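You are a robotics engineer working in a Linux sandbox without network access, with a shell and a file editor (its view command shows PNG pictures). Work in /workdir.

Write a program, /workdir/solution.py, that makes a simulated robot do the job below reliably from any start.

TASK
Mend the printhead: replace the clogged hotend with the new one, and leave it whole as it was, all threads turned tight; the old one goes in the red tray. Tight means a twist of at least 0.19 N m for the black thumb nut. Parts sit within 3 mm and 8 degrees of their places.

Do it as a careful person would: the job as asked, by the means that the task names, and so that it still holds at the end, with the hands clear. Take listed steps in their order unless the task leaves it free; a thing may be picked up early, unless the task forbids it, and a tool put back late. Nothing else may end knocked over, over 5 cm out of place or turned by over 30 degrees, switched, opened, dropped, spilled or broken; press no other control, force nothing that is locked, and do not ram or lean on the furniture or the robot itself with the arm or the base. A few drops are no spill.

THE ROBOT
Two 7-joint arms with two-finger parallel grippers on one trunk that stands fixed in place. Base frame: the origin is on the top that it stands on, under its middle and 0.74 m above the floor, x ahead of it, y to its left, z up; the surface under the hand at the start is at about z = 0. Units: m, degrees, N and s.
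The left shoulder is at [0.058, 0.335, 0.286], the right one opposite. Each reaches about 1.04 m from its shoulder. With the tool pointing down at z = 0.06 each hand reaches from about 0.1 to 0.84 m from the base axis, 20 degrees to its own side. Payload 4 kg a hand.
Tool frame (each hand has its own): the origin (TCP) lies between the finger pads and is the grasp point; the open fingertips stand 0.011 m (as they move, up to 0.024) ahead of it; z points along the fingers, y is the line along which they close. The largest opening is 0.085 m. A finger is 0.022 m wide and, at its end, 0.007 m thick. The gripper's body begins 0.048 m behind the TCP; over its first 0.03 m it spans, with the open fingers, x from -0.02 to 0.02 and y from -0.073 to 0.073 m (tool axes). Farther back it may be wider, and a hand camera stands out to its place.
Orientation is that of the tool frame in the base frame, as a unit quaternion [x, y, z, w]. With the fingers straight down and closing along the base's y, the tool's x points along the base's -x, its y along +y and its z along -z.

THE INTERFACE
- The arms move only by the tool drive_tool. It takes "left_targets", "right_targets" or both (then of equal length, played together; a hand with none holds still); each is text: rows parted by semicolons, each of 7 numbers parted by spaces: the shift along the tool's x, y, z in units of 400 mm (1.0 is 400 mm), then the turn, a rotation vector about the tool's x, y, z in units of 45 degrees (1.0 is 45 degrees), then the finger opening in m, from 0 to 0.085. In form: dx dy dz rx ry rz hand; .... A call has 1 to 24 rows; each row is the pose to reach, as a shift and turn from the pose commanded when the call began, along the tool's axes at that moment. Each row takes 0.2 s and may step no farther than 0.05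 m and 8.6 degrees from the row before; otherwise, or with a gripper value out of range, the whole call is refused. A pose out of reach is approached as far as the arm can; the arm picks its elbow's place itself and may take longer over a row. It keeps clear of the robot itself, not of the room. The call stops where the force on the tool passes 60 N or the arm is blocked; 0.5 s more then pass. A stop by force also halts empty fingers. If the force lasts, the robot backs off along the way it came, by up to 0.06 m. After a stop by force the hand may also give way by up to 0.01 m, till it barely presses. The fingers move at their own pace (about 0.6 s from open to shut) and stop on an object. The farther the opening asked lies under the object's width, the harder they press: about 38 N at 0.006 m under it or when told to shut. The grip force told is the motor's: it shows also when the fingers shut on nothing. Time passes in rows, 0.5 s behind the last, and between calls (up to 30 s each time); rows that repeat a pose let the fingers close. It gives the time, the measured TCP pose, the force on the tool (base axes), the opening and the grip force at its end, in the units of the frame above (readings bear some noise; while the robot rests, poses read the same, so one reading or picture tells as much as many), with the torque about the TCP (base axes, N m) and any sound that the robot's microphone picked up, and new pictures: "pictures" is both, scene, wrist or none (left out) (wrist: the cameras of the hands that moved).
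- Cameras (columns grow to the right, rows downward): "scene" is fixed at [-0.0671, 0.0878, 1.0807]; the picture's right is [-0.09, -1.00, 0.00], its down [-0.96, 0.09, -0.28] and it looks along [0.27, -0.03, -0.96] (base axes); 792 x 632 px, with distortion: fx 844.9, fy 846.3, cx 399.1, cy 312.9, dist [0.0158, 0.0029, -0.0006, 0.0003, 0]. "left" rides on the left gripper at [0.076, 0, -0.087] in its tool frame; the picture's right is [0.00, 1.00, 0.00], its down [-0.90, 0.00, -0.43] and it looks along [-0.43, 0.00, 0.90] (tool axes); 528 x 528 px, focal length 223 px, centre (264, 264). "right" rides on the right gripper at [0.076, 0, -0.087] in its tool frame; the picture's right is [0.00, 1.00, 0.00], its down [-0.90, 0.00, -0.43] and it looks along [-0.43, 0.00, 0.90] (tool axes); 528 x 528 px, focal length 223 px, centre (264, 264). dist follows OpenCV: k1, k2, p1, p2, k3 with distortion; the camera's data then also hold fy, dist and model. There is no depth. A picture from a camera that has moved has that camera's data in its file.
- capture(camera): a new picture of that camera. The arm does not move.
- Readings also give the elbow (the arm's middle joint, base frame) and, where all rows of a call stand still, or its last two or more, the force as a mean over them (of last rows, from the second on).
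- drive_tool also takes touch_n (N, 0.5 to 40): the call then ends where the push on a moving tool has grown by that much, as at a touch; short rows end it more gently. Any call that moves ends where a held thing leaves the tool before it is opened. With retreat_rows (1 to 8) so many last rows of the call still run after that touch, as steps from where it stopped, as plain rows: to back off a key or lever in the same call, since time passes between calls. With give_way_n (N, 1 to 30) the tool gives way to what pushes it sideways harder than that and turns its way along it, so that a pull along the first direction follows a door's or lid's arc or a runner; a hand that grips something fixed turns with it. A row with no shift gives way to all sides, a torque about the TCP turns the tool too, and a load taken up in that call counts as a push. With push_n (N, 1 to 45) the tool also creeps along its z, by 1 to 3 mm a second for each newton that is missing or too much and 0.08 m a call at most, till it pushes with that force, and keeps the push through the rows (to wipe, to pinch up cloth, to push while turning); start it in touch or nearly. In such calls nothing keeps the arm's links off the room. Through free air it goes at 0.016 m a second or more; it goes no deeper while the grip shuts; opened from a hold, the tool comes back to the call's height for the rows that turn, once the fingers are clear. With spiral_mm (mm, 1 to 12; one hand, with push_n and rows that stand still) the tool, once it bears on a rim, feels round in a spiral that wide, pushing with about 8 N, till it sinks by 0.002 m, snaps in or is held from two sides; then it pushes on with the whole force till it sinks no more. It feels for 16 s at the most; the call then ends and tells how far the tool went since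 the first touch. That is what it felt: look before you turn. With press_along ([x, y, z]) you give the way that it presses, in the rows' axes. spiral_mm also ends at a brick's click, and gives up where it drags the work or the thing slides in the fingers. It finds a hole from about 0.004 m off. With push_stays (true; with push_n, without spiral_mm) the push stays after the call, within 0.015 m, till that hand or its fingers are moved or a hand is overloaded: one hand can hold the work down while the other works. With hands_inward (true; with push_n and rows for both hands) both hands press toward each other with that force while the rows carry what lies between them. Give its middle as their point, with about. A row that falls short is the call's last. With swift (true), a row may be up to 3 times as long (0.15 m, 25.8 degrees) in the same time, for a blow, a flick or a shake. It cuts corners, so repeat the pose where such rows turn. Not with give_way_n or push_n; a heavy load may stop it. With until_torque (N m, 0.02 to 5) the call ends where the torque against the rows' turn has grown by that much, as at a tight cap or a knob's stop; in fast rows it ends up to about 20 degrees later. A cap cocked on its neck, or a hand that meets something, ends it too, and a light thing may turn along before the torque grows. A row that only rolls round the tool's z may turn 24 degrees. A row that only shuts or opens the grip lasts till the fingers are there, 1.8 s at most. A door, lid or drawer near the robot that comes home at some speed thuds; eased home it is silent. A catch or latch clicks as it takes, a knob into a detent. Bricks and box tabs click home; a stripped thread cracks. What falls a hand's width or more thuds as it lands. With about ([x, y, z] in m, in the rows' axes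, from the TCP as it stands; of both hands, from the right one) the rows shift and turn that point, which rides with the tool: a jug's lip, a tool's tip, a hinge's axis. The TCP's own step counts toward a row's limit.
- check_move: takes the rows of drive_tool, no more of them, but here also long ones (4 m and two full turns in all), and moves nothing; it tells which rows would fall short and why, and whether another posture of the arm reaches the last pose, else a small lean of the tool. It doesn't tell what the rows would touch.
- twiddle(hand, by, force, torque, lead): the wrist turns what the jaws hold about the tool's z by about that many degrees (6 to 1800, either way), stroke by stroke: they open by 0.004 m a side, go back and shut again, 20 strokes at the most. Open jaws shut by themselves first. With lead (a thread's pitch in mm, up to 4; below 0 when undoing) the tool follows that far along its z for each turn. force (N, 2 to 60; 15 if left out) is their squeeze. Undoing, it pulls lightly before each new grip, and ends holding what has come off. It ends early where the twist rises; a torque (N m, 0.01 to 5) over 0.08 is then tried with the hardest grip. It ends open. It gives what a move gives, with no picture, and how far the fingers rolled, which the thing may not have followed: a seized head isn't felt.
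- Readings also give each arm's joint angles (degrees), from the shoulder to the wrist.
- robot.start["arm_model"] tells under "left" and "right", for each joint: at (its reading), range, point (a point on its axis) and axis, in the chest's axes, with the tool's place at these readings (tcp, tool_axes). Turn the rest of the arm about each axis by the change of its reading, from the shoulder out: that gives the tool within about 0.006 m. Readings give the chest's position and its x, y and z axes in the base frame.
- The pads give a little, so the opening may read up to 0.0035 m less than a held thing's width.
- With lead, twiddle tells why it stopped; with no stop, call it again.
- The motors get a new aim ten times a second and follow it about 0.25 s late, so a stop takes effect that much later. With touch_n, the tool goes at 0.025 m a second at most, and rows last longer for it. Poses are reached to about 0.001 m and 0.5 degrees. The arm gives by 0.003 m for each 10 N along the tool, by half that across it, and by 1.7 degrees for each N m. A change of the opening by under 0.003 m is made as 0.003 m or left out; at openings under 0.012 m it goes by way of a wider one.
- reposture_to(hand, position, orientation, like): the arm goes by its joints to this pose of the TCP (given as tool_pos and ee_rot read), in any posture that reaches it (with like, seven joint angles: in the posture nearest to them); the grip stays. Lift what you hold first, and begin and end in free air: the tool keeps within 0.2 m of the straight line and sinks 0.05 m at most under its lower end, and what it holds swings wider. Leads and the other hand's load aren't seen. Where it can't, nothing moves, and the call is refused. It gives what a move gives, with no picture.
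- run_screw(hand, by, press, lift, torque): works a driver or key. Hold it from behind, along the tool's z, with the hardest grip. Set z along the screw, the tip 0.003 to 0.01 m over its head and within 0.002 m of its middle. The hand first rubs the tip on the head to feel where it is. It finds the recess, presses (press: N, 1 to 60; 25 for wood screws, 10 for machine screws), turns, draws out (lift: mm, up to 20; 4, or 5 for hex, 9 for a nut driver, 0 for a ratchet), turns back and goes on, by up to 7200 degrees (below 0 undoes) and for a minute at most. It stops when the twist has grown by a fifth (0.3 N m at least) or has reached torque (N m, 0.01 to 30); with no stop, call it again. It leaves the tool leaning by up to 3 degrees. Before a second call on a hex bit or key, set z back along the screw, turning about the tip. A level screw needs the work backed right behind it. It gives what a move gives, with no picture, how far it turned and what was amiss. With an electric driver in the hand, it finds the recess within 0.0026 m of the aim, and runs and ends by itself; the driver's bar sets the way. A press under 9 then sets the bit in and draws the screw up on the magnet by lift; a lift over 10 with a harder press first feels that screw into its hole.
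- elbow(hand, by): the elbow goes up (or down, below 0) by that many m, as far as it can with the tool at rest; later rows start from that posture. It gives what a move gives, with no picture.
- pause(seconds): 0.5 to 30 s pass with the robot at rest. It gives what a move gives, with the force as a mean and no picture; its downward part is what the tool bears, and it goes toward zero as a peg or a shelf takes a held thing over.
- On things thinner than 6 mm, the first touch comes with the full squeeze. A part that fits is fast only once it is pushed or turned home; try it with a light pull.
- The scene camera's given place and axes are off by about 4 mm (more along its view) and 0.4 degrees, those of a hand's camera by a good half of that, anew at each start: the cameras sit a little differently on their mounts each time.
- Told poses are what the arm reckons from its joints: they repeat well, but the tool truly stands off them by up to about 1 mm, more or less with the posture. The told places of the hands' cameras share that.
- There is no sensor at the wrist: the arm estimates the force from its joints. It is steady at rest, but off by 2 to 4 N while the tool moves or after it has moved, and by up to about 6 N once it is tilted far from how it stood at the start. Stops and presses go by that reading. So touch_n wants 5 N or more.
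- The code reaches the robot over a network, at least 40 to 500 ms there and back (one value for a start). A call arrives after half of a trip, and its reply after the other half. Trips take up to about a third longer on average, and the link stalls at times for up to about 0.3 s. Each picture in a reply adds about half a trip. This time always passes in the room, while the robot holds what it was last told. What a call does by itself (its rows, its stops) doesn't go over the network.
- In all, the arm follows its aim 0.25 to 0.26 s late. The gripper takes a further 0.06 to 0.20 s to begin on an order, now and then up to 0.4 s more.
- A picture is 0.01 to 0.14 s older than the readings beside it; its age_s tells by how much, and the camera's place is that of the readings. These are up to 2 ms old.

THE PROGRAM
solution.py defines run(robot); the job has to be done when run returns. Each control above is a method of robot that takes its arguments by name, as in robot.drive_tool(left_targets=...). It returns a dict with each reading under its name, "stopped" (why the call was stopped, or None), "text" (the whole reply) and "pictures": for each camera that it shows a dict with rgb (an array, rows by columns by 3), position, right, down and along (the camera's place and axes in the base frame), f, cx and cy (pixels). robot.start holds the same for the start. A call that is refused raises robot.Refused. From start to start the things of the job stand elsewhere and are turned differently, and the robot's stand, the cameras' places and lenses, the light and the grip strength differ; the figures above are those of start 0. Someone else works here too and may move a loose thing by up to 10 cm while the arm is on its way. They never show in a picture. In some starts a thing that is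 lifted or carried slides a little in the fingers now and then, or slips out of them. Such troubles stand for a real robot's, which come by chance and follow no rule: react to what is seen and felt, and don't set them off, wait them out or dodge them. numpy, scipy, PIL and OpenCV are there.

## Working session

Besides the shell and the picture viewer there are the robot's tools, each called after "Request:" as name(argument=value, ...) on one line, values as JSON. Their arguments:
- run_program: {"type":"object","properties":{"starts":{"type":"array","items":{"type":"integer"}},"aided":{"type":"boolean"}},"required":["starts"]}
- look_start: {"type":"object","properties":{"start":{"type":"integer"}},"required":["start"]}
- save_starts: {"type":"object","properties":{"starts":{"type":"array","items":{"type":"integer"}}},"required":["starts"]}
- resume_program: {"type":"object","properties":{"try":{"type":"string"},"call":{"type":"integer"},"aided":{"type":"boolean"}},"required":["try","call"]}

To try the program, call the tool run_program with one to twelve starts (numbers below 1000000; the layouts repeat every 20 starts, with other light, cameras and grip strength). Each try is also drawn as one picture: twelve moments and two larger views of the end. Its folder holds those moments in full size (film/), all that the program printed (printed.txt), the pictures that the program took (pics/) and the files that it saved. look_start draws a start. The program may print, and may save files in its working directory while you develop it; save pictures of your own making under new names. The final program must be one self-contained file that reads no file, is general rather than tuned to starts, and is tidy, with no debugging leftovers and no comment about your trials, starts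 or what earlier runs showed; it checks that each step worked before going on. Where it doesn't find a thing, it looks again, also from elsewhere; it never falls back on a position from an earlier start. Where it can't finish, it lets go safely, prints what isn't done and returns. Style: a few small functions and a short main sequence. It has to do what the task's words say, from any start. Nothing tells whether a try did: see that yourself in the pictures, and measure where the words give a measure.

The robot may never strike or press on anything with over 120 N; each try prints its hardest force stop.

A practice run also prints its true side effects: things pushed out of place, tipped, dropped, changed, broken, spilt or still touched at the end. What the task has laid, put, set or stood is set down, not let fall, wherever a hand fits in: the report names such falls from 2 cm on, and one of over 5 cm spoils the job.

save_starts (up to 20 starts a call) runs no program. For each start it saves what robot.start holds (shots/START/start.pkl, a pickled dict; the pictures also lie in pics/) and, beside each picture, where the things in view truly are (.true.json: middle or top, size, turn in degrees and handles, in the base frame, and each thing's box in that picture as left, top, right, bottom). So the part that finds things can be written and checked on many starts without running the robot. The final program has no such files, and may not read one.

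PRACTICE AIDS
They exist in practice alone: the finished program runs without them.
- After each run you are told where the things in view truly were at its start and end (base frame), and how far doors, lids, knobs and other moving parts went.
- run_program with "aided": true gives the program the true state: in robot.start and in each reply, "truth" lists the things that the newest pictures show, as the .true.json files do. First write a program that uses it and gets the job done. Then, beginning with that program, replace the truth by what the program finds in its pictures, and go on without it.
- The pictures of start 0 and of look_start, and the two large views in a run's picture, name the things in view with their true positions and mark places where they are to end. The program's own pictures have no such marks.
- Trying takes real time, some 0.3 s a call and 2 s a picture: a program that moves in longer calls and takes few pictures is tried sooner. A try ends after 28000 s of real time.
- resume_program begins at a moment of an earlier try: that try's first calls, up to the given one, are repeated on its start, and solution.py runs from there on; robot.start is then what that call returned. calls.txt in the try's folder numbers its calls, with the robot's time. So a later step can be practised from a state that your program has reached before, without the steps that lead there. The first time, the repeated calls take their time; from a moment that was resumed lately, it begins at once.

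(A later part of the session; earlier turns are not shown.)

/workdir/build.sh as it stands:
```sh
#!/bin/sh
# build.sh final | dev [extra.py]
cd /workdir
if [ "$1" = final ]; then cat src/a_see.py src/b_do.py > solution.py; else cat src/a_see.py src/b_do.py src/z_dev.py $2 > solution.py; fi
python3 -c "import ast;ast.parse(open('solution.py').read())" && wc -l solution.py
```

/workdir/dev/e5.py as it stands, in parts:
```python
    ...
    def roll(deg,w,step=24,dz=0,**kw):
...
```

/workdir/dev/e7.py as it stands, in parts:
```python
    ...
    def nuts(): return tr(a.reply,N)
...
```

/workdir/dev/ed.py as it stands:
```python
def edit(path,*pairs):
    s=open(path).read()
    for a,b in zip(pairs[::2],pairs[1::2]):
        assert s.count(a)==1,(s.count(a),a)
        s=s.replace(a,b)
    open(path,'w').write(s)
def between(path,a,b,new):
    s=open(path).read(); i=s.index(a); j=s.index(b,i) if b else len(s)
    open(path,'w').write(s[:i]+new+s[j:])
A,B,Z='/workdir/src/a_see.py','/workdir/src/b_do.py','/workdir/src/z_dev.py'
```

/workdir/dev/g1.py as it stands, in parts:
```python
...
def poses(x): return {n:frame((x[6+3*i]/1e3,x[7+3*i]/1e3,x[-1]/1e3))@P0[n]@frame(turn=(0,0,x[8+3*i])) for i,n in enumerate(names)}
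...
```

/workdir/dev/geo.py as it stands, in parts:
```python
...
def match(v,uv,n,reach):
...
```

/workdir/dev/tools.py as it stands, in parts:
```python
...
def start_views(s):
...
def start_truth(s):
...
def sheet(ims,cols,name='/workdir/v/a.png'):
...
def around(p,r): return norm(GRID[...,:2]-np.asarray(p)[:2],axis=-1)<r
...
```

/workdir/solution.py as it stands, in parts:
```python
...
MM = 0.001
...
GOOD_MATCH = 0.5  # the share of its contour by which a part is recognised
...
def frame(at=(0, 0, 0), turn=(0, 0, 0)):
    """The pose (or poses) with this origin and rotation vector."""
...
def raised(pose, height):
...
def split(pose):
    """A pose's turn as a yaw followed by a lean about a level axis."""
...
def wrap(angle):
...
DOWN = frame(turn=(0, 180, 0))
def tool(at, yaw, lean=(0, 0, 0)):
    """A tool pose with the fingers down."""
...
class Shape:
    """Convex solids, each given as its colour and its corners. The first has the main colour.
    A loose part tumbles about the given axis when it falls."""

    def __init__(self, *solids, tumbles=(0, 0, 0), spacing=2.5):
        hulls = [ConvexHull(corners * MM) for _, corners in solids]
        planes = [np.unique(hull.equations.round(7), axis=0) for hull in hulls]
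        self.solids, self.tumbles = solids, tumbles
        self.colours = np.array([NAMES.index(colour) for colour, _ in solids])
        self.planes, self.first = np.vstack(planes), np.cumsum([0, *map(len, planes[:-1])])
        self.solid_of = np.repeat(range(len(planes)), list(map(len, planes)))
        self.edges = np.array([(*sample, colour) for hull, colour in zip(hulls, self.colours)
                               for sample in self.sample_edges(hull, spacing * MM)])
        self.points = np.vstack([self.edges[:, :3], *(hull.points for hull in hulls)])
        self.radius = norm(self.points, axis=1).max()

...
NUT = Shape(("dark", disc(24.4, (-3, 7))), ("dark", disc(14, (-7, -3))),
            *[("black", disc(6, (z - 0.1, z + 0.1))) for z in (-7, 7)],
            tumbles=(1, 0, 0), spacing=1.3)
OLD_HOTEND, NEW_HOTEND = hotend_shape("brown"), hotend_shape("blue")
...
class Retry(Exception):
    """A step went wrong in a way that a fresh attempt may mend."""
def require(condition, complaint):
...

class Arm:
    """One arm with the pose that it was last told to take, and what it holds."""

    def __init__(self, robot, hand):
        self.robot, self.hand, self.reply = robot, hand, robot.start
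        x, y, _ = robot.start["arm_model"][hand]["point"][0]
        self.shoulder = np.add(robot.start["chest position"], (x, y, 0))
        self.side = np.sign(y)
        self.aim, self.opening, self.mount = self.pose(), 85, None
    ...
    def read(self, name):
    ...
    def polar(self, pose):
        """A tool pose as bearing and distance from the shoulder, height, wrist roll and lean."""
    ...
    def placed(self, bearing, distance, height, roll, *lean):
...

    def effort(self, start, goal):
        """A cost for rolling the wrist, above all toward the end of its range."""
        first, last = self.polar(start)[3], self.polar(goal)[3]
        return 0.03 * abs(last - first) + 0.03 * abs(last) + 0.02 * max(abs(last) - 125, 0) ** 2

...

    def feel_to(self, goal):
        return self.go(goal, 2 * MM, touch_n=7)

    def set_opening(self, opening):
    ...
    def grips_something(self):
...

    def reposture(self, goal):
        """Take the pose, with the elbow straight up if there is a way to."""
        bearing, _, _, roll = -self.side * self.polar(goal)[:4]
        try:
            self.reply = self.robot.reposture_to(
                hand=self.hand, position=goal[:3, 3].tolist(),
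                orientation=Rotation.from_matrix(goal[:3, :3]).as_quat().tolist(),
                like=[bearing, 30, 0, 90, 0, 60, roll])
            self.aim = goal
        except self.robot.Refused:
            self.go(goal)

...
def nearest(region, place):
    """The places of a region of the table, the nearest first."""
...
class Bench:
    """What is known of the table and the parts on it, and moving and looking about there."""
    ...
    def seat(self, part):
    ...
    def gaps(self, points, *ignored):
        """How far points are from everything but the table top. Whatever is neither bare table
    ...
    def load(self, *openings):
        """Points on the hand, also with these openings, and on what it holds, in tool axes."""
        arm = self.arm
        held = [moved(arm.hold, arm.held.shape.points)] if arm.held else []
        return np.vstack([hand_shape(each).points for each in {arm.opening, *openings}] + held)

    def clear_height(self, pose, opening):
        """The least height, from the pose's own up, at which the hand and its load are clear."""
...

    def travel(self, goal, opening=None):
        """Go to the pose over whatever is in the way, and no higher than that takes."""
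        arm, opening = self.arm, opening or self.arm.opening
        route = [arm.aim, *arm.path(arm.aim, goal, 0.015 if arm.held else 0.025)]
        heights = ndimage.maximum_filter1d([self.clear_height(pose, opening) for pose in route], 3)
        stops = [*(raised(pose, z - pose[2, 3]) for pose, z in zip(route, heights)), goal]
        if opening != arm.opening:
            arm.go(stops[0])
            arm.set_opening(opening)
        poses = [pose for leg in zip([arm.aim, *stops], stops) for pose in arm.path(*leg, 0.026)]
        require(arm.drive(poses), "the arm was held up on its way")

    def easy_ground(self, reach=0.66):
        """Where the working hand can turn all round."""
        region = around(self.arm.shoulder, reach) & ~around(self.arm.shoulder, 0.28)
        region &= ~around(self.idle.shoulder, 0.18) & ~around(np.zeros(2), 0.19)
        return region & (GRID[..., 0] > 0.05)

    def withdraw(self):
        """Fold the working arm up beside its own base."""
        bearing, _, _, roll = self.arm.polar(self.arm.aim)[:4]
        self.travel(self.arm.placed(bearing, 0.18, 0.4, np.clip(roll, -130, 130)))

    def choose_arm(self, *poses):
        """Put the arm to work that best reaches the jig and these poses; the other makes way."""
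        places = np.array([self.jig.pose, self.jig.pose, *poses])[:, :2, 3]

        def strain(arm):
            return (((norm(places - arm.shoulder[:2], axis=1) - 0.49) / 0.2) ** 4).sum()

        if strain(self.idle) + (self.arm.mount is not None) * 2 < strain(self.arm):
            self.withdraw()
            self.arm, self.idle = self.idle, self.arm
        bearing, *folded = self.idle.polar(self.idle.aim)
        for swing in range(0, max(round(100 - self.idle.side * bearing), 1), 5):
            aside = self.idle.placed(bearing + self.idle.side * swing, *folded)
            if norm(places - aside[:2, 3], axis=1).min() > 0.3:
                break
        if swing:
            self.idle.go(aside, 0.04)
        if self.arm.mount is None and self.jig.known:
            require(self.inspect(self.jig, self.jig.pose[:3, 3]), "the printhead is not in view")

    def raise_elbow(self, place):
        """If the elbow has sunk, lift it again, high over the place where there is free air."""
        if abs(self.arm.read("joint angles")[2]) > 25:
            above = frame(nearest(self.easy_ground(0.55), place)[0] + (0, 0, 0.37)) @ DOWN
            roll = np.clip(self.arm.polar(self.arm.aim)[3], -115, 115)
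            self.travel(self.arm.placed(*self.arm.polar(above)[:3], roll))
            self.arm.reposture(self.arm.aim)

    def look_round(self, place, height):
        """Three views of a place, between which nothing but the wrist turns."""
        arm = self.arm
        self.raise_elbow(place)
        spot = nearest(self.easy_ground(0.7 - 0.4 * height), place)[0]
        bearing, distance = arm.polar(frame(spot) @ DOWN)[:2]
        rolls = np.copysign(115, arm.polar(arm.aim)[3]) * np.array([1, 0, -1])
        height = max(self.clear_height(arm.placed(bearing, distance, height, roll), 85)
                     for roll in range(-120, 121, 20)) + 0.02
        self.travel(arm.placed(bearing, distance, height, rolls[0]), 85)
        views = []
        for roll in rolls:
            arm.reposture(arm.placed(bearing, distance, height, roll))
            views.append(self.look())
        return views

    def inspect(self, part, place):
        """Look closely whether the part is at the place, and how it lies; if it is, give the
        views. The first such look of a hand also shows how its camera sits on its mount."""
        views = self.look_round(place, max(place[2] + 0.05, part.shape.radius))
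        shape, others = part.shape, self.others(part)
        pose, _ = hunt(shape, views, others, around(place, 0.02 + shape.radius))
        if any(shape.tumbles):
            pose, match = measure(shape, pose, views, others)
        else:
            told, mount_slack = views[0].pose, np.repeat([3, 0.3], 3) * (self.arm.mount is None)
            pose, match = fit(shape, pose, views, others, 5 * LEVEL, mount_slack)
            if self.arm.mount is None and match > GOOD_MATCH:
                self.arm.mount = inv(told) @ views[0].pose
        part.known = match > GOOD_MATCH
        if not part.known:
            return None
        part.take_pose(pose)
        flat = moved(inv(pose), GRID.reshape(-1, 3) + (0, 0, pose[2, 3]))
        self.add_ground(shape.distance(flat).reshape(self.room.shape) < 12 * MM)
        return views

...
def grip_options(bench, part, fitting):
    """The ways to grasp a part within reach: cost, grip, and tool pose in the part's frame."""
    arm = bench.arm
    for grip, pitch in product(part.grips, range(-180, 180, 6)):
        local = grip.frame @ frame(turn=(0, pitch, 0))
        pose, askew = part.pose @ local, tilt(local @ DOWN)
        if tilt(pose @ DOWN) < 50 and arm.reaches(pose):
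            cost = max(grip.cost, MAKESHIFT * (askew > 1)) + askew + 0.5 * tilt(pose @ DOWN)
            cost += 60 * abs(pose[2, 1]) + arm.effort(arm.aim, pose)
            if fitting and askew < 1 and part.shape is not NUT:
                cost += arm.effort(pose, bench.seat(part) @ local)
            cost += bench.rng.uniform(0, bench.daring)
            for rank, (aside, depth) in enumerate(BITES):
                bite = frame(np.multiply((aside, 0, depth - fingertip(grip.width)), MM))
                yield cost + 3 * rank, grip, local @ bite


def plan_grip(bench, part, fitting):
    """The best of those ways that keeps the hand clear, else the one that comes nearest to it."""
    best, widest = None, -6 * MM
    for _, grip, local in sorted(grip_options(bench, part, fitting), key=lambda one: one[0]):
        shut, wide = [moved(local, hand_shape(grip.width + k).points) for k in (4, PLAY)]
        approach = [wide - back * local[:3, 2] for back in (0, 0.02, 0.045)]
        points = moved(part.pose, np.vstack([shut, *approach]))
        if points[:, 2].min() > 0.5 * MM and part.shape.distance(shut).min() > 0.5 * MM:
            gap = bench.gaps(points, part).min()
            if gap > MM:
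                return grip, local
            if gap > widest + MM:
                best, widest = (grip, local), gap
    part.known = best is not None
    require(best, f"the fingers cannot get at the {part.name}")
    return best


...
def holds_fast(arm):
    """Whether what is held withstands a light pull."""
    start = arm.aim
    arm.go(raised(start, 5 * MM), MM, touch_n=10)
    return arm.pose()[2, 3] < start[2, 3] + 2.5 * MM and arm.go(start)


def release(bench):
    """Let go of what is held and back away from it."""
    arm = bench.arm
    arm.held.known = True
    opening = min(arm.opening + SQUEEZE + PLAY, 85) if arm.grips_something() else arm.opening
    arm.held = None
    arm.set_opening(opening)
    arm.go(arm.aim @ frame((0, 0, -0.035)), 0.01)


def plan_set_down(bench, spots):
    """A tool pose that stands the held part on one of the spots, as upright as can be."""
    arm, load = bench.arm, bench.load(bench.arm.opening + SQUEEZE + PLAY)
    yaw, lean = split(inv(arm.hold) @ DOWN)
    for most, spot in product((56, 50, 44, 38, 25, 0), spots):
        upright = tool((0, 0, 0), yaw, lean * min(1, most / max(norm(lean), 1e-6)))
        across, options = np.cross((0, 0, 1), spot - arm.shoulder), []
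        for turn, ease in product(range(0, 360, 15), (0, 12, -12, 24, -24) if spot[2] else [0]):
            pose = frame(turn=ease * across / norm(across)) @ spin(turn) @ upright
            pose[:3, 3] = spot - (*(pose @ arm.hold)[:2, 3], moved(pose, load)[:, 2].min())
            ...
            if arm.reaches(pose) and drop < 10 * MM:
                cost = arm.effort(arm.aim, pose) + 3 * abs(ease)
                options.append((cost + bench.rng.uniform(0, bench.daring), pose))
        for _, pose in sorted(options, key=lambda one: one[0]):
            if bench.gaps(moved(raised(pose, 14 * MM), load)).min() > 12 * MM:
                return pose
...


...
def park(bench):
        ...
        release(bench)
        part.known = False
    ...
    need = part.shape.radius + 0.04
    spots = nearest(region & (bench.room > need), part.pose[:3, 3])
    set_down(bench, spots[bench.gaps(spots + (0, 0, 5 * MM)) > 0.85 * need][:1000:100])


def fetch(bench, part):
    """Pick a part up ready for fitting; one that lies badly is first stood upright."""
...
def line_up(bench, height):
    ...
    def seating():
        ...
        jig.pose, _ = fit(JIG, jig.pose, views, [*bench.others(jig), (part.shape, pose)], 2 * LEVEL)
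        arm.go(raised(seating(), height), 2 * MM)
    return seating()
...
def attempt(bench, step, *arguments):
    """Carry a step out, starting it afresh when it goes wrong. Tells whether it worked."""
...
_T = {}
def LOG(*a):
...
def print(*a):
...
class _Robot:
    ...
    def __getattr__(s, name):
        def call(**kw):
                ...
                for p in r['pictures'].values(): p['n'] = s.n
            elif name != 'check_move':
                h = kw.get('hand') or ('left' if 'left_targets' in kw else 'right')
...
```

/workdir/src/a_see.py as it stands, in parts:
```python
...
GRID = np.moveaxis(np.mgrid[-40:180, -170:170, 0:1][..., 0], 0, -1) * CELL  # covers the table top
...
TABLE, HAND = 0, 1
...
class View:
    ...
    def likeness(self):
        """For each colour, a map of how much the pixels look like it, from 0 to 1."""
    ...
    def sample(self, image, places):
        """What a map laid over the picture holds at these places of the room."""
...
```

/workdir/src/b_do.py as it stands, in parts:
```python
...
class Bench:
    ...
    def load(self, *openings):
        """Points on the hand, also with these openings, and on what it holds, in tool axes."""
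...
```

```bash
cd /workdir/dev && cat > e1.py <<'E'
from ed import *
edit(A,'''    A loose part tumbles about the given axis when it falls."""

    def __init__(self, *solids, tumbles=(0, 0, 0), spacing=2.5):''','''    A loose part tumbles about the given axis when it falls; a plain one needs a better match."""

    def __init__(self, *solids, tumbles=(0, 0, 0), spacing=2.5, least_match=GOOD_MATCH):''',
'self.solids, self.tumbles = solids, tumbles','self.solids, self.tumbles, self.least_match = solids, tumbles, least_match',
'spacing=1.3)','spacing=1.3, least_match=0.7)')
between(B,'    def effort(','    def feel_to(','''    def roll(self):
        """The wrist's roll, which may have gone past half a turn."""
        joint = -self.side * self.read("joint angles")[6]
        return joint + wrap(self.polar(self.aim)[3] - joint)

    def effort(self, *poses):
        """A cost for rolling the wrist through the poses, above all toward the end of its range."""
        rolls = np.array([self.polar(pose)[3] for pose in poses])
        turns, rolls = abs(np.diff(rolls, prepend=self.roll())), abs(rolls)
        return sum(0.03 * (turns + rolls) + 0.02 * (rolls - 125).clip(0) ** 2)

    def path(self, start, goal, step, unwind=False):
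        """Poses that swing round the shoulder. The wrist takes the short way, or it unwinds."""
        a, b = self.polar(start), self.polar(goal)
        a[3] = self.roll() if unwind else b[3] + wrap(a[3] - b[3])
        length = norm([np.radians(b[0] - a[0]) * max(a[1], b[1]), *(b - a)[1:3]])
        turn = abs((b - a)[[0, 3]].sum()) + norm((b - a)[4:])
        count = int(max(length / step, turn / 8)) + 1
        return [self.placed(*each) for each in np.linspace(a, b, count + 1)[1:]]

    def targets(self, poses):
        steps = inv(self.aim) @ poses
        turns = Rotation.from_matrix(steps[:, :3, :3]).as_rotvec(degrees=True)
        for before, turn in zip(turns, turns[1:]):
            if norm(turn - before) > 180:
                turn *= 1 - 360 / norm(turn)
        rows = np.c_[steps[:, :3, 3] / 0.4, turns / 45, [self.opening * MM] * len(steps)]
        text = "; ".join(" ".join(f"{value:.6f}" for value in row) for row in rows)
        return {f"{self.hand}_targets": text}

    def can_take(self, pose):
        """Whether the arm, as the robot reckons it, can come down to the pose."""
        way = self.path(self.aim, raised(pose, 0.08), 0.04, unwind=True)[::-4][::-1]
        text = self.robot.check_move(**self.targets([*way, pose]))["text"]
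        return all(int(row) < len(way) for row in re.findall(r"\\d+", text.partition("(")[0]))

    def drive(self, poses, **options):
        """Pass through the poses. Tells whether the tool got to the last one unhindered."""
        for first in range(0, len(poses), 24):
            some = poses[first:first + 24]
            self.reply, self.aim = self.robot.drive_tool(**self.targets(some), **options), some[-1]
            stopped = self.reply["stopped"] or norm((self.pose() - self.aim)[:3, 3]) > 4 * MM
            if stopped or "push_n" in options:
                self.aim = self.pose()
            if self.held:
                self.held.pose = self.pose() @ self.hold
                require(self.grips_something(), f"the {self.held.name} left the fingers")
            if stopped:
                return False
        return True

    def go(self, *stops, step=0.026, **options):
        legs = zip([self.aim, *stops], stops)
        return self.drive([pose for leg in legs for pose in self.path(*leg, step)], **options)

''')
edit(B,'''    def feel_to(self, goal):
        return self.go(goal, 2 * MM, touch_n=7)''','''    def feel_to(self, goal, touch=7):
        """Go slowly and stop at a touch of so many N. Tells whether there was none."""
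        return np.allclose(goal, self.aim) or self.go(goal, step=touch * 0.3 * MM, touch_n=touch)''',
'self.idle.go(aside, 0.04)','self.idle.go(aside)',
'''        part.known = match > GOOD_MATCH
        if not''','''        part.known = match > shape.least_match
        if not''',
'''            cost += 60 * abs(pose[2, 1]) + arm.effort(arm.aim, pose)
            if fitting and askew < 1 and part.shape is not NUT:
                cost += arm.effort(pose, bench.seat(part) @ local)
            cost += bench.rng.uniform(0, bench.daring)
''','''            onward = [bench.seat(part) @ local] * (fitting and part.shape is not NUT)
            cost += 60 * abs(pose[2, 1]) + arm.effort(pose, *onward * int(askew < 1))
            cost += bench.rng.uniform(0, bench.daring)
''',
'''            gap = bench.gaps(points, part).min()
            if gap > MM:
                return grip, local
            if gap > widest + MM:
                best, widest = (grip, local), gap
''','''            gap = bench.gaps(points, part).min()
            if gap > min(widest, 0) + MM and bench.arm.can_take(part.pose @ local):
                best, widest = (grip, local), gap
        if widest > MM:
            break
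''',
'arm.go(raised(start, 5 * MM), MM, touch_n=10)','arm.go(raised(start, 5 * MM), step=MM, touch_n=10)',
'frame((0, 0, -0.035)), 0.01)','frame((0, 0, -0.035)), step=0.01)',
'arm.effort(arm.aim, pose) + 3 * abs(ease)','arm.effort(pose) + 3 * abs(ease)',
'load)).min() > 12 * MM:','load)).min() > 12 * MM and arm.can_take(pose):',
'arm.go(raised(seating(), height), 2 * MM)','arm.go(raised(seating(), height), step=2 * MM)',
'''            return (((norm(places - arm.shoulder[:2], axis=1) - 0.49) / 0.2) ** 4).sum()
''','''            spans = norm(places - arm.shoulder[:2], axis=1)
            return (((spans - 0.49) / 0.2) ** 4).sum() + self.rng.uniform(0, self.daring / 6)
''',
'''    spots = nearest(region & (bench.room > need), part.pose[:3, 3])
''','''    spots = nearest(region & (bench.room > need), (part.pose[:3, 3] + WITHIN_EASY_REACH) / 2)
''',
'''class Arm:''','''WITHIN_EASY_REACH = (0.3, 0, 0)  # of both arms


class Arm:''')
between(B,'    def travel(','    def easy_ground(','''    def travel(self, goal, opening=None):
        """Go to the pose over whatever is in the way; an arm that is held up turns back."""
        arm, opening = self.arm, opening or self.arm.opening
        route = [arm.aim, *arm.path(arm.aim, goal, 0.015 if arm.held else 0.025, unwind=True)]
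        heights = ndimage.maximum_filter1d([self.clear_height(pose, opening) for pose in route], 3)
        stops = [raised(pose, z - pose[2, 3]) for pose, z in zip(route, heights)]
        require(arm.feel_to(stops[0], 15), "the hand was held down")
        arm.set_opening(opening)
        if not arm.go(*stops):
            arm.go(*stops[norm(stops - arm.aim, axis=(1, 2)).argmin()::-1])
            raise Retry("the arm was held up on its way")
        arm.raise_elbow()
        require(arm.feel_to(goal, 15), "the hand met something")

''')
edit(B,'''    def reposture(self, goal):''','''    def raise_elbow(self):
        if abs(self.read("joint angles")[2]) > 30:
            self.reply = self.robot.elbow(hand=self.hand, by=0.3)

    def reposture(self, goal):''','''        self.raise_elbow(place)
''','')
between(B,'    def raise_elbow(self, place)','    def look_round(','')
edit(B,'''        bearing, _, _, roll = self.arm.polar(self.arm.aim)[:4]
        self.travel(self.arm.placed(bearing, 0.18, 0.4, np.clip(roll, -130, 130)))
''','''        arm = self.arm
        self.travel(arm.placed(arm.polar(arm.aim)[0], 0.18, 0.4, np.clip(arm.roll(), -130, 130)))
''','np.copysign(115, arm.polar(arm.aim)[3])','np.copysign(115, arm.roll())')
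edit(Z,"            elif name != 'check_move':","            elif name == 'check_move': LOG('   chk', r['text'][:150])\n            else:")
E
python3 e1.py; cd ..; cat > src/x_flip.py <<'E'
def MAIN(robot):
    bench = Bench(robot); rng = _T['rng']
    def toss(bench, part):
        fetch(bench, part); arm = bench.arm
        spots = nearest(bench.easy_ground(0.58) & (bench.room > 0.11), np.array([.3, 0, 0])); spot = spots[bench.gaps(spots + (0, 0, .005)) > 0.09][0]
        pose = tool(spot + (0, 0, 0.05 + part.shape.radius), split(arm.aim @ DOWN)[0])
        bench.travel(pose)
        for _ in range(5):
            lean = (pose @ arm.hold)[:3, :3] @ part.shape.tumbles * rng.choice([-1, 1]) * rng.uniform(30, 45)
            p2 = frame(pose[:3, 3], lean) @ frame(-pose[:3, 3]) @ pose
            if arm.can_take(p2): break
        bench.travel(p2)
        arm.held = None; arm.set_opening(85); LOG('PRACTICE TOSS')
    steps = [(survey,), (measure_printhead,), (take_off, bench.nuts[0]), (take_off, bench.nuts[1]), (take_off, bench.cover), *[(toss, bench.cover)] * 4, (scrap, bench.old), *[(toss, bench.new)] * 3,
             (put_on, bench.new, 15 * MM), (put_on, bench.cover, 50 * MM), (screw_on, bench.nuts[0]), (screw_on, bench.nuts[1])]
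    while steps and attempt(bench, *steps[0]): steps.pop(0)
    print(len(steps), 'left')
E
./build.sh dev src/x_flip.py; grep -h -A3 check_move runs/00*/solution.py | head -12 | cut -c1-200; grep -h -i 'reach\|check' runs/00[2-6]*/printed.txt | head -5 | cut -c1-250
```

```text
1229 solution.py
    c=robot.check_move(**a.rows([g])); print('CHECK',{k:v for k,v in c.items() if k not in('truth','pictures')})
    a.go(g,0.006,touch_n=8); a.log('at'); a.grip(0.014); a.log('grip')
    up=g.copy(); up[2,3]=0.13; a.go(up)
    def inhand():
--
    c=robot.check_move(**a.rows([g])); print('CHECK',{k:v for k,v in c.items() if k not in('truth','pictures')})
    a.go(g,0.006,touch_n=8); a.log('at'); a.grip(0.014); a.log('grip')
    up=g.copy(); up[2,3]=0.13; a.go(up)
    def inhand():
--
    c=robot.check_move(**a.rows([g])); print('CHECK',{k:v for k,v in c.items() if k not in('truth','pictures')})
    a.go(g,0.006,touch_n=8); a.log('at'); a.grip(0.014); a.log('grip')
hover t 9.2 p [0.2299, 0.2008, 0.1285] e [  0.2  -0.  114.5] F [-0.5, -1.5, 0.0] T [0.15, 0.04, 0.01] w 0.0853 0.0 j7 175.1 ['right hand out of reach, approached as far as the arm can: row 4 (row 4: joint 7 at its end (1 is at the shoulder); short by
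```

```bash
cd /workdir/dev && cat > e1.py <<'E'
from ed import *
edit(B,'''        text = self.robot.check_move(**self.targets([*way, pose]))["text"]
        return all(int(row) < len(way) for row in re.findall(r"\\d+", text.partition("(")[0]))
''','''        reply = self.robot.check_move(**self.targets([*way, pose]))
        short_rows = reply.get(f"{self.hand} hand would fall short", "").partition("(")[0]
        return all(int(row) < len(way) for row in re.findall(r"\\d+", short_rows))
''')
E
python3 e1.py; cd ..; ./build.sh dev src/x_flip.py
```

```text
1230 solution.py
```

Request:
run_program(starts=[3,8,18], aided=true)

```text
start 3: the program ran to its end; ended at 1738 s after 626 calls; force stops 8, the hardest at 66 N; side effects: none; picture: runs/014_start3/film.png
truly, at the start (base frame, m): new hotend middle [0.405, -0.187, 0.011], turned -145.0 degrees; fan cover middle [0.233, -0.05, 0.046], turned -45.0 degrees; black thumb nut middle [0.197, -0.013, 0.069], turned -45.0 degrees; black thumb nut middle [0.27, -0.086, 0.069], turned -45.0 degrees; clogged hotend middle [0.233, -0.05, 0.037], turned -45.0 degrees; head scrap top [0.488, -0.29, 0.004], turned -45.0 degrees; leaflet middle [0.464, 0.085, 0.133], turned -57.0 degrees; red tray middle [0.488, -0.29, 0.014], turned -45.0 degrees
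truly, at the end (base frame, m): new hotend middle [0.265, -0.268, 0.011], turned -148.0 degrees; fan cover middle [0.114, 0.18, 0.017], turned -176.0 degrees; black thumb nut middle [0.298, 0.045, 0.007], turned 15.0 degrees; black thumb nut middle [0.345, -0.001, 0.007], turned -105.0 degrees; clogged hotend middle [0.481, -0.293, 0.015], turned 14.0 degrees; head scrap top [0.488, -0.29, 0.004], turned -45.0 degrees
1260 Trouble: the fan cover is not where it should be.
1507 Trouble: the clogged hotend left the fingers.
1673 Trouble: the arm was held up on its way.
1680 Trouble: the arm was held up on its way.
1687 Trouble: the arm was held up on its way.
1694 Trouble: the arm was held up on its way.
1700 Trouble: the arm was held up on its way.
1708 Trouble: the arm was held up on its way.
1715 Trouble: the arm was held up on its way.
1723 Trouble: the arm was held up on its way.
1729 Trouble: the arm was held up on its way.
1738 Trouble: the arm was held up on its way.
1738 6 left

start 8: the program ran to its end; ended at 1889 s after 1131 calls; force stops 0; side effects: head hotend is still touched; picture: runs/014_start8/film.png
truly, at the start (base frame, m): new hotend middle [0.277, 0.017, 0.011], turned -10.0 degrees; fan cover middle [0.28, 0.2, 0.046], turned -90.0 degrees; black thumb nut middle [0.28, 0.252, 0.069], turned -90.0 degrees; black thumb nut middle [0.28, 0.148, 0.069], turned -90.0 degrees; clogged hotend middle [0.279, 0.2, 0.037], turned -90.0 degrees; head scrap top [0.29, -0.15, 0.004], turned -90.0 degrees; red tray middle [0.29, -0.15, 0.014], turned -90.0 degrees; leaflet middle [0.52, 0.278, 0.133], turned -86.0 degrees; magnifying glass middle [0.63, 0.72, 0.009], turned -75.0 degrees
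truly, at the end (base frame, m): new hotend middle [0.125, 0.146, 0.065], turned 134.0 degrees; fan cover middle [0.419, -0.132, 0.02], turned -6.0 degrees; black thumb nut middle [0.346, 0.06, 0.007], turned -180.0 degrees; black thumb nut middle [0.226, 0.06, 0.007], turned 180.0 degrees; clogged hotend middle [0.289, -0.152, 0.015], turned 135.0 degrees; red tray middle [0.287, -0.152, 0.014], turned -89.0 degrees; leaflet middle [0.52, 0.278, 0.133], turned -86.0 degrees
830 Trouble: the arm was held up on its way.
1090 Trouble: the fan cover left the fingers.
1626 Trouble: the hand met something.
1626 Trouble: the fingers cannot get at the new hotend.
1728 Trouble: the arm was held up on its way.
1735 Trouble: the arm was held up on its way.
1743 Trouble: the arm was held up on its way.
1752 Trouble: the arm was held up on its way.
1759 Trouble: the arm was held up on its way.
1764 Trouble: the arm was held up on its way.
1806 Trouble: the arm was held up on its way.
1890 Trouble: the arm was held up on its way.
1890 5 left

start 18: the program ran to its end; ended at 698 s after 141 calls; force stops 0; side effects: head cover is still touched; picture: runs/014_start18/film.png
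truly, at the start (base frame, m): new hotend middle [0.227, -0.239, 0.011], turned -80.0 degrees; fan cover middle [0.233, -0.049, 0.046], turned -45.0 degrees; black thumb nut middle [0.197, -0.013, 0.069], turned -45.0 degrees; black thumb nut middle [0.27, -0.086, 0.069], turned -45.0 degrees; clogged hotend middle [0.233, -0.05, 0.037], turned -45.0 degrees; head scrap top [0.427, -0.211, 0.004], turned -155.0 degrees; leaflet middle [0.44, 0.071, 0.133], turned -40.0 degrees; red tray middle [0.427, -0.211, 0.014], turned -155.0 degrees
truly, at the end (base frame, m): new hotend middle [0.227, -0.239, 0.011], turned -80.0 degrees; fan cover middle [0.234, -0.049, 0.066], turned -45.0 degrees; black thumb nut middle [0.151, -0.126, 0.007], turned -180.0 degrees; black thumb nut middle [0.36, -0.115, 0.007], turned -119.0 degrees; clogged hotend middle [0.233, -0.05, 0.037], turned -45.0 degrees; head scrap top [0.427, -0.211, 0.004], turned -155.0 degrees; leaflet middle [0.44, 0.071, 0.133], turned -40.0 degrees; red tray middle [0.427, -0.211, 0.014], turned -155.0 degrees
693 Trouble: there is no room to set the part down.
695 Trouble: there is no room to set the part down.
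696 Trouble: there is no room to set the part down.
698 Trouble: there is no room to set the part down.
698 Trouble: there is no room to set the part down.
698 Trouble: there is no room to set the part down.
698 Trouble: there is no room to set the part down.
698 Trouble: there is no room to set the part down.
698 Trouble: there is no room to set the part down.
698 Trouble: there is no room to set the part down.
698 13 left
```

```bash
cd /workdir && L(){ awk -v a=$2 -v b=$3 '$1>=a && $1<=b' runs/$1/log.txt | grep -v -E '   alt| plan_|hunt' | sed -e 's/  */ /g' -e 's/hand out of reach, approached as far as the arm can//' -e 's/(1 is at the shoulder)//' | uniq -f1 | cut -c1-190; }; L 014_start18 688 695 | head -14; echo; L 014_start3 1655 1680 | head -24; echo; L 014_start8 822 831 | head
```

```text
 689.2 #136 driv l 12 touch_n=7 [233.1 -47.9 74.5] F [1 1 0] w50.5 g0 j [ 80 34 21 111 -19 38 -2]
 690.9 #137 driv l 1 [233.1 -47.9 74.7] F [0 1 0] w40.0 g41 j [ 80 34 21 111 -19 38 -2]
 690.9 park
 692.7 #138 driv l 6 touch_n=10 [233.1 -47.9 79.1] F [ 0 0 -1] w40.0 g41 j [ 80 34 21 111 -18 39 -3]
 692.7 PRINT Trouble: there is no room to set the part down.
 692.7 park
 694.6 #139 driv l 6 touch_n=10 [233.3 -48. 84.3] F [2 1 0] w40.0 g41 j [ 81 33 22 111 -18 40 -3]
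 694.6 PRINT Trouble: there is no room to set the part down.
 694.6 park

1657.8 #603 driv r 3 touch_n=15 [ 369.8 -164.6 293.6] F [-1 0 -1] w85.3 g0 j [ 9 8 -21 101 3 72 111]
1660.4 #604 driv r 10 [ 218.7 -245.7 399.8] F [-1 2 1] w85.3 g0 j [ 6 -19 -13 104 -4 95 125]
1661.2 #605 driv r 1 touch_n=15 [ 219.2 -245.5 399.8] F [-1 1 1] w85.3 g0 j [ 6 -19 -13 104 -4 95 125]
1664.7 #606 driv r 14 [ 85. -508.2 399.7] F [0 2 2] w85.3 g0 j [-33 -24 27 105 10 96 92]
1669.3 #607 driv l 24 [236.9 506.9 354.6] F [0 0 1] w84.8 g2 j [ 18 -18 46 107 12 84 98] stops so far: 1, the hardest at 66 N stopped in row 17 (left hand): the force on the tool passed its 
1672.8 #608 driv l 14 [122.3 499. 402.1] F [ 1 1 -1] w85.3 g0 j [ 2 -29 34 104 16 101 77] stops so far: 1, the hardest at 66 N
1672.8 PRINT Trouble: the arm was held up on its way.
1676.7 #609 driv l 24 [255. 495.8 380.4] F [-3 -2 3] w85.3 g0 j [ 21 -16 45 102 11 88 99] stops so far: 2, the hardest at 66 N stopped in row 16 (left hand): the force on the tool passed its

 822.3 #197 driv r 1 touch_n=15 [ 456.6 -102.3 83.2] F [-1 1 1] w27.6 g0 j [ 38 36 13 102 -12 43 -19]
 822.3 fit COVER [198] (464.6 -50.4 21.0 y-90 t90.3) -> (464.8 -50.4 20.7 y-90 t88.3) m0.62 TRUE [465. -50. 20.] y-90 t90
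 822.3 chk every row is in reach
 822.3 grip w40 askew 54 lean 34 bite [-8. 0. 20.1] cpu 0.1
 823.6 #200 driv r 1 touch_n=15 [ 456.5 -102.6 85. ] F [-2 0 0] w27.6 g0 j [ 38 36 13 102 -12 43 -19]
 824.9 #201 driv r 1 [ 456.6 -102.5 85. ] F [-2 0 0] w50.4 g0 j [ 38 36 13 102 -12 43 -19]
 827.8 #202 driv r 6 [497.3 -51.2 87.3] F [0 2 0] w50.4 g0 j [ 24 64 -1 48 -13 98 -23] the right forearm leant on something, up to 65 N hardest press of base, trunk or arm so far: 62 N stops
 829.9 #203 driv r 6 [ 456.4 -102.4 85.7] F [-1 0 0] w50.4 g0 j [ 34 36 7 102 -6 43 -24] hardest press of base, trunk or arm so far: 62 N stops so far: 1
 829.9 PRINT Trouble: the arm was held up on its way.
 829.9 grasp fan cover printhead
```

```bash
cd /workdir && ls runs/014_start3/film | tail -4 && python3 -c "
import cv2,numpy as np,glob
a=[cv2.imread(f'runs/014_start{s}/film.png') for s in (3,8)]
print(a[0].shape)
f=[[cv2.resize(cv2.imread(p),(600,450)) for p in sorted(glob.glob(f'runs/014_start{s}/film/*'))[-2:]] for s in (3,8)]
cv2.imwrite('v/a.png',np.vstack([np.hstack(x) for x in f]))"; grep -h 'leant\|passed its' runs/014_start*/log.txt | sed -e 's/  */ /g' | cut -c1-330 | head -4
```

```text
08_1016s.png
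09_1258s.png
10_1640s.png
11_1738s.png
(1000, 1280, 3)
1669.3 #607 driv l 24 [236.9 506.9 354.6] F [0 0 1] w84.8 g2 j [ 18 -18 46 107 12 84 98] stops so far: 1, the hardest at 66 N stopped in row 17 (left hand): the force on the tool passed its limit at 66 N (the readings are from after the stop)
1676.7 #609 driv l 24 [255. 495.8 380.4] F [-3 -2 3] w85.3 g0 j [ 21 -16 45 102 11 88 99] stops so far: 2, the hardest at 66 N stopped in row 16 (left hand): the force on the tool passed its limit at 60 N (the readings are from after the stop)
1683.8 #611 driv l 24 [239.3 509. 381.9] F [-3 -2 2] w84.8 g0 j [ 19 -18 46 102 12 89 96] stops so far: 3, the hardest at 66 N stopped in row 15 (left hand): the force on the tool passed its limit at 60 N (the readings are from after the stop)
1690.5 #613 driv l 24 [243.6 505.7 381.4] F [-1 -2 1] w85.3 g0 j [ 20 -18 46 102 12 88 96] stops so far: 4, the hardest at 66 N stopped in row 15 (left hand): the force on the tool passed its limit at 60 N (the readings are from after the stop)
```

View /workdir/v/a.png

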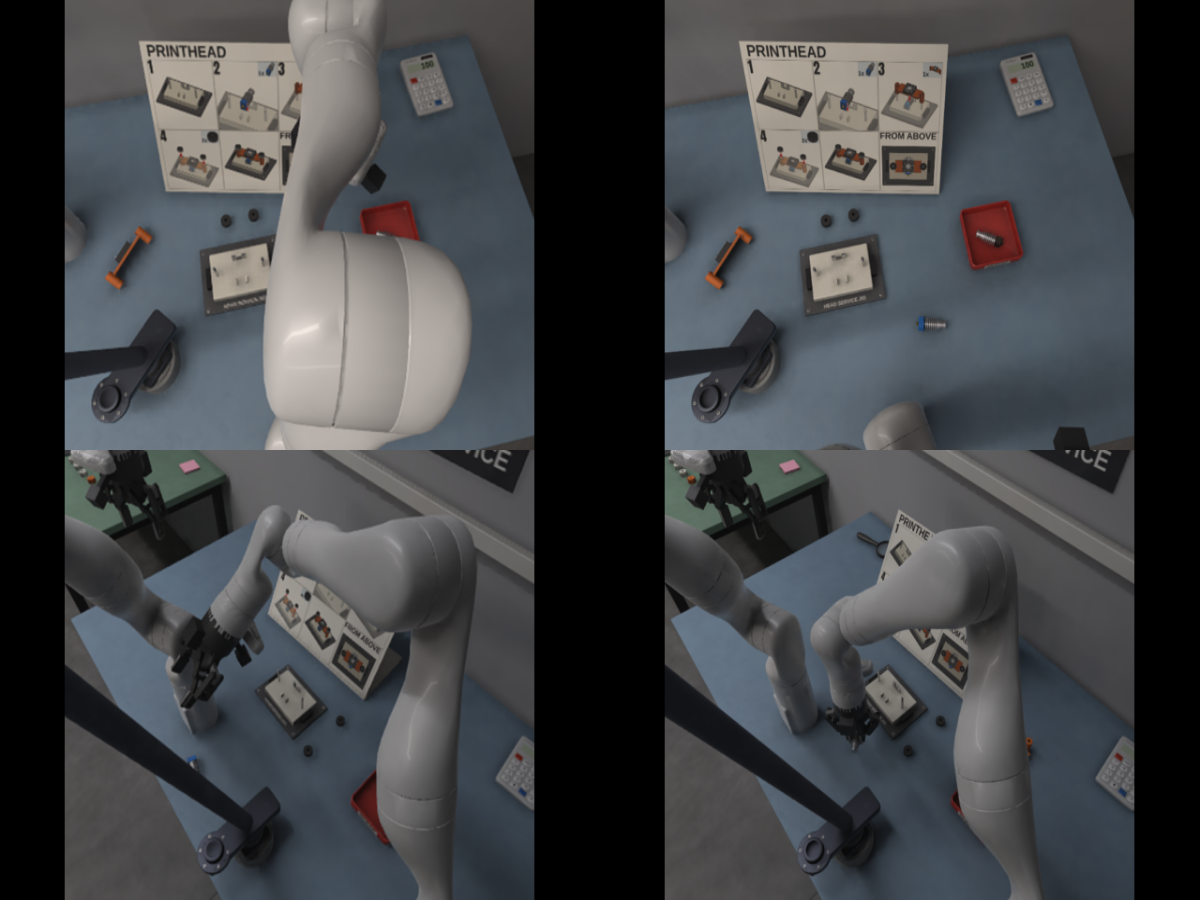

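```bash
cd /workdir/dev && cat > t3.py <<'E'
from tools import *
ims=[]
for s in range(20):
    vs=start_views(s); T=start_truth(s); free=np.zeros(GRID.shape[:2],bool)
    for v in vs:
        bare = ndimage.binary_erosion(cv2.blur(v.likeness[TABLE], (3, 3)) > 0.3, iterations=3)
        free|=v.sample(bare,GRID)
    pieces,_=ndimage.label(free); free=(pieces>0)&(np.bincount(pieces.ravel())[pieces]>200)
    J=T['fan cover']; n=J[:3,1]; pts=GRID[free]
    st=pickle.load(open(f'/workdir/shots/{s}/start.pkl','rb'))
    print(s,'n %.0f'%np.degrees(np.arctan2(n[1],n[0])),'edge %.3f'%np.percentile(pts@n,99.9),'jig %.3f'%(J[:3,3]@n),'leaflet %.3f'%(T['leaflet'][:3,3]@n),'hands',np.round([np.dot(st[h+'_tool_pos'],n) for h in('left','right')],2),np.round(st['left_tool_pos'],2),np.round(st['right_tool_pos'],2))
    im=np.dstack([np.uint8(free*200)]*3); im[abs(GRID@n-J[:3,3]@n-.455)<.004]=(0,0,255); im[around(J[:3,3],.02)]=(0,255,0)
    ims.append(cv2.resize(im[::-1,::-1],(255,165)))
sheet(ims,5)
E
python3 t3.py
```

```text
0 n 0 edge 0.690 jig 0.230 leaflet 0.468 hands [0.41 0.37] [0.41 0.61 0.34] [0.37 0.07 0.37]
1 n 45 edge 0.569 jig 0.129 leaflet 0.400 hands [0.4  0.06] [0.44 0.12 0.3 ] [ 0.49 -0.4   0.31]
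2 n 0 edge 0.680 jig 0.230 leaflet 0.444 hands [0.39 0.37] [0.38 0.44 0.31] [0.37 0.04 0.33]
3 n 45 edge 0.576 jig 0.129 leaflet 0.388 hands [0.32 0.05] [ 0.46 -0.01  0.37] [ 0.42 -0.35  0.31]
4 n -45 edge 0.583 jig 0.130 leaflet 0.334 hands [-0.06  0.28] [0.4  0.48 0.32] [ 0.38 -0.01  0.35]
5 n -45 edge 0.580 jig 0.130 leaflet 0.418 hands [-0.    0.25] [0.45 0.45 0.36] [0.38 0.02 0.29]
6 n 0 edge 0.755 jig 0.280 leaflet 0.520 hands [0.44 0.38] [0.44 0.52 0.32] [0.38 0.01 0.34]
7 n 0 edge 0.730 jig 0.280 leaflet 0.563 hands [0.46 0.38] [0.46 0.43 0.37] [0.38 0.   0.37]
8 n 0 edge 0.730 jig 0.280 leaflet 0.520 hands [0.42 0.38] [0.42 0.53 0.33] [ 0.38 -0.03  0.33]
9 n -45 edge 0.598 jig 0.130 leaflet 0.390 hands [0.07 0.38] [0.37 0.27 0.32] [ 0.45 -0.08  0.31]
10 n -45 edge 0.598 jig 0.130 leaflet 0.345 hands [-0.12  0.24] [0.34 0.51 0.37] [0.37 0.03 0.27]
11 n 0 edge 0.690 jig 0.230 leaflet 0.489 hands [0.41 0.37] [0.41 0.58 0.35] [0.37 0.03 0.34]
12 n 0 edge 0.690 jig 0.230 leaflet 0.484 hands [0.45 0.38] [0.45 0.52 0.35] [0.38 0.01 0.37]
13 n -45 edge 0.580 jig 0.130 leaflet 0.395 hands [0.12 0.4 ] [0.46 0.29 0.35] [ 0.45 -0.11  0.31]
14 n 0 edge 0.745 jig 0.280 leaflet 0.500 hands [0.41 0.38] [0.41 0.47 0.3 ] [ 0.38 -0.02  0.31]
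15 n -45 edge 0.590 jig 0.130 leaflet 0.353 hands [0.08 0.37] [0.38 0.26 0.35] [ 0.45 -0.07  0.29]
16 n 0 edge 0.725 jig 0.280 leaflet 0.517 hands [0.38 0.37] [0.38 0.5  0.33] [0.37 0.04 0.27]
17 n 45 edge 0.534 jig 0.080 leaflet 0.330 hands [ 0.38 -0.11] [ 0.54 -0.    0.28] [ 0.38 -0.54  0.31]
18 n 45 edge 0.587 jig 0.130 leaflet 0.361 hands [ 0.37 -0.01] [0.46 0.06 0.37] [ 0.43 -0.45  0.34]
19 n 0 edge 0.690 jig 0.230 leaflet 0.536 hands [0.35 0.37] [0.35 0.49 0.36] [0.37 0.06 0.29]
```

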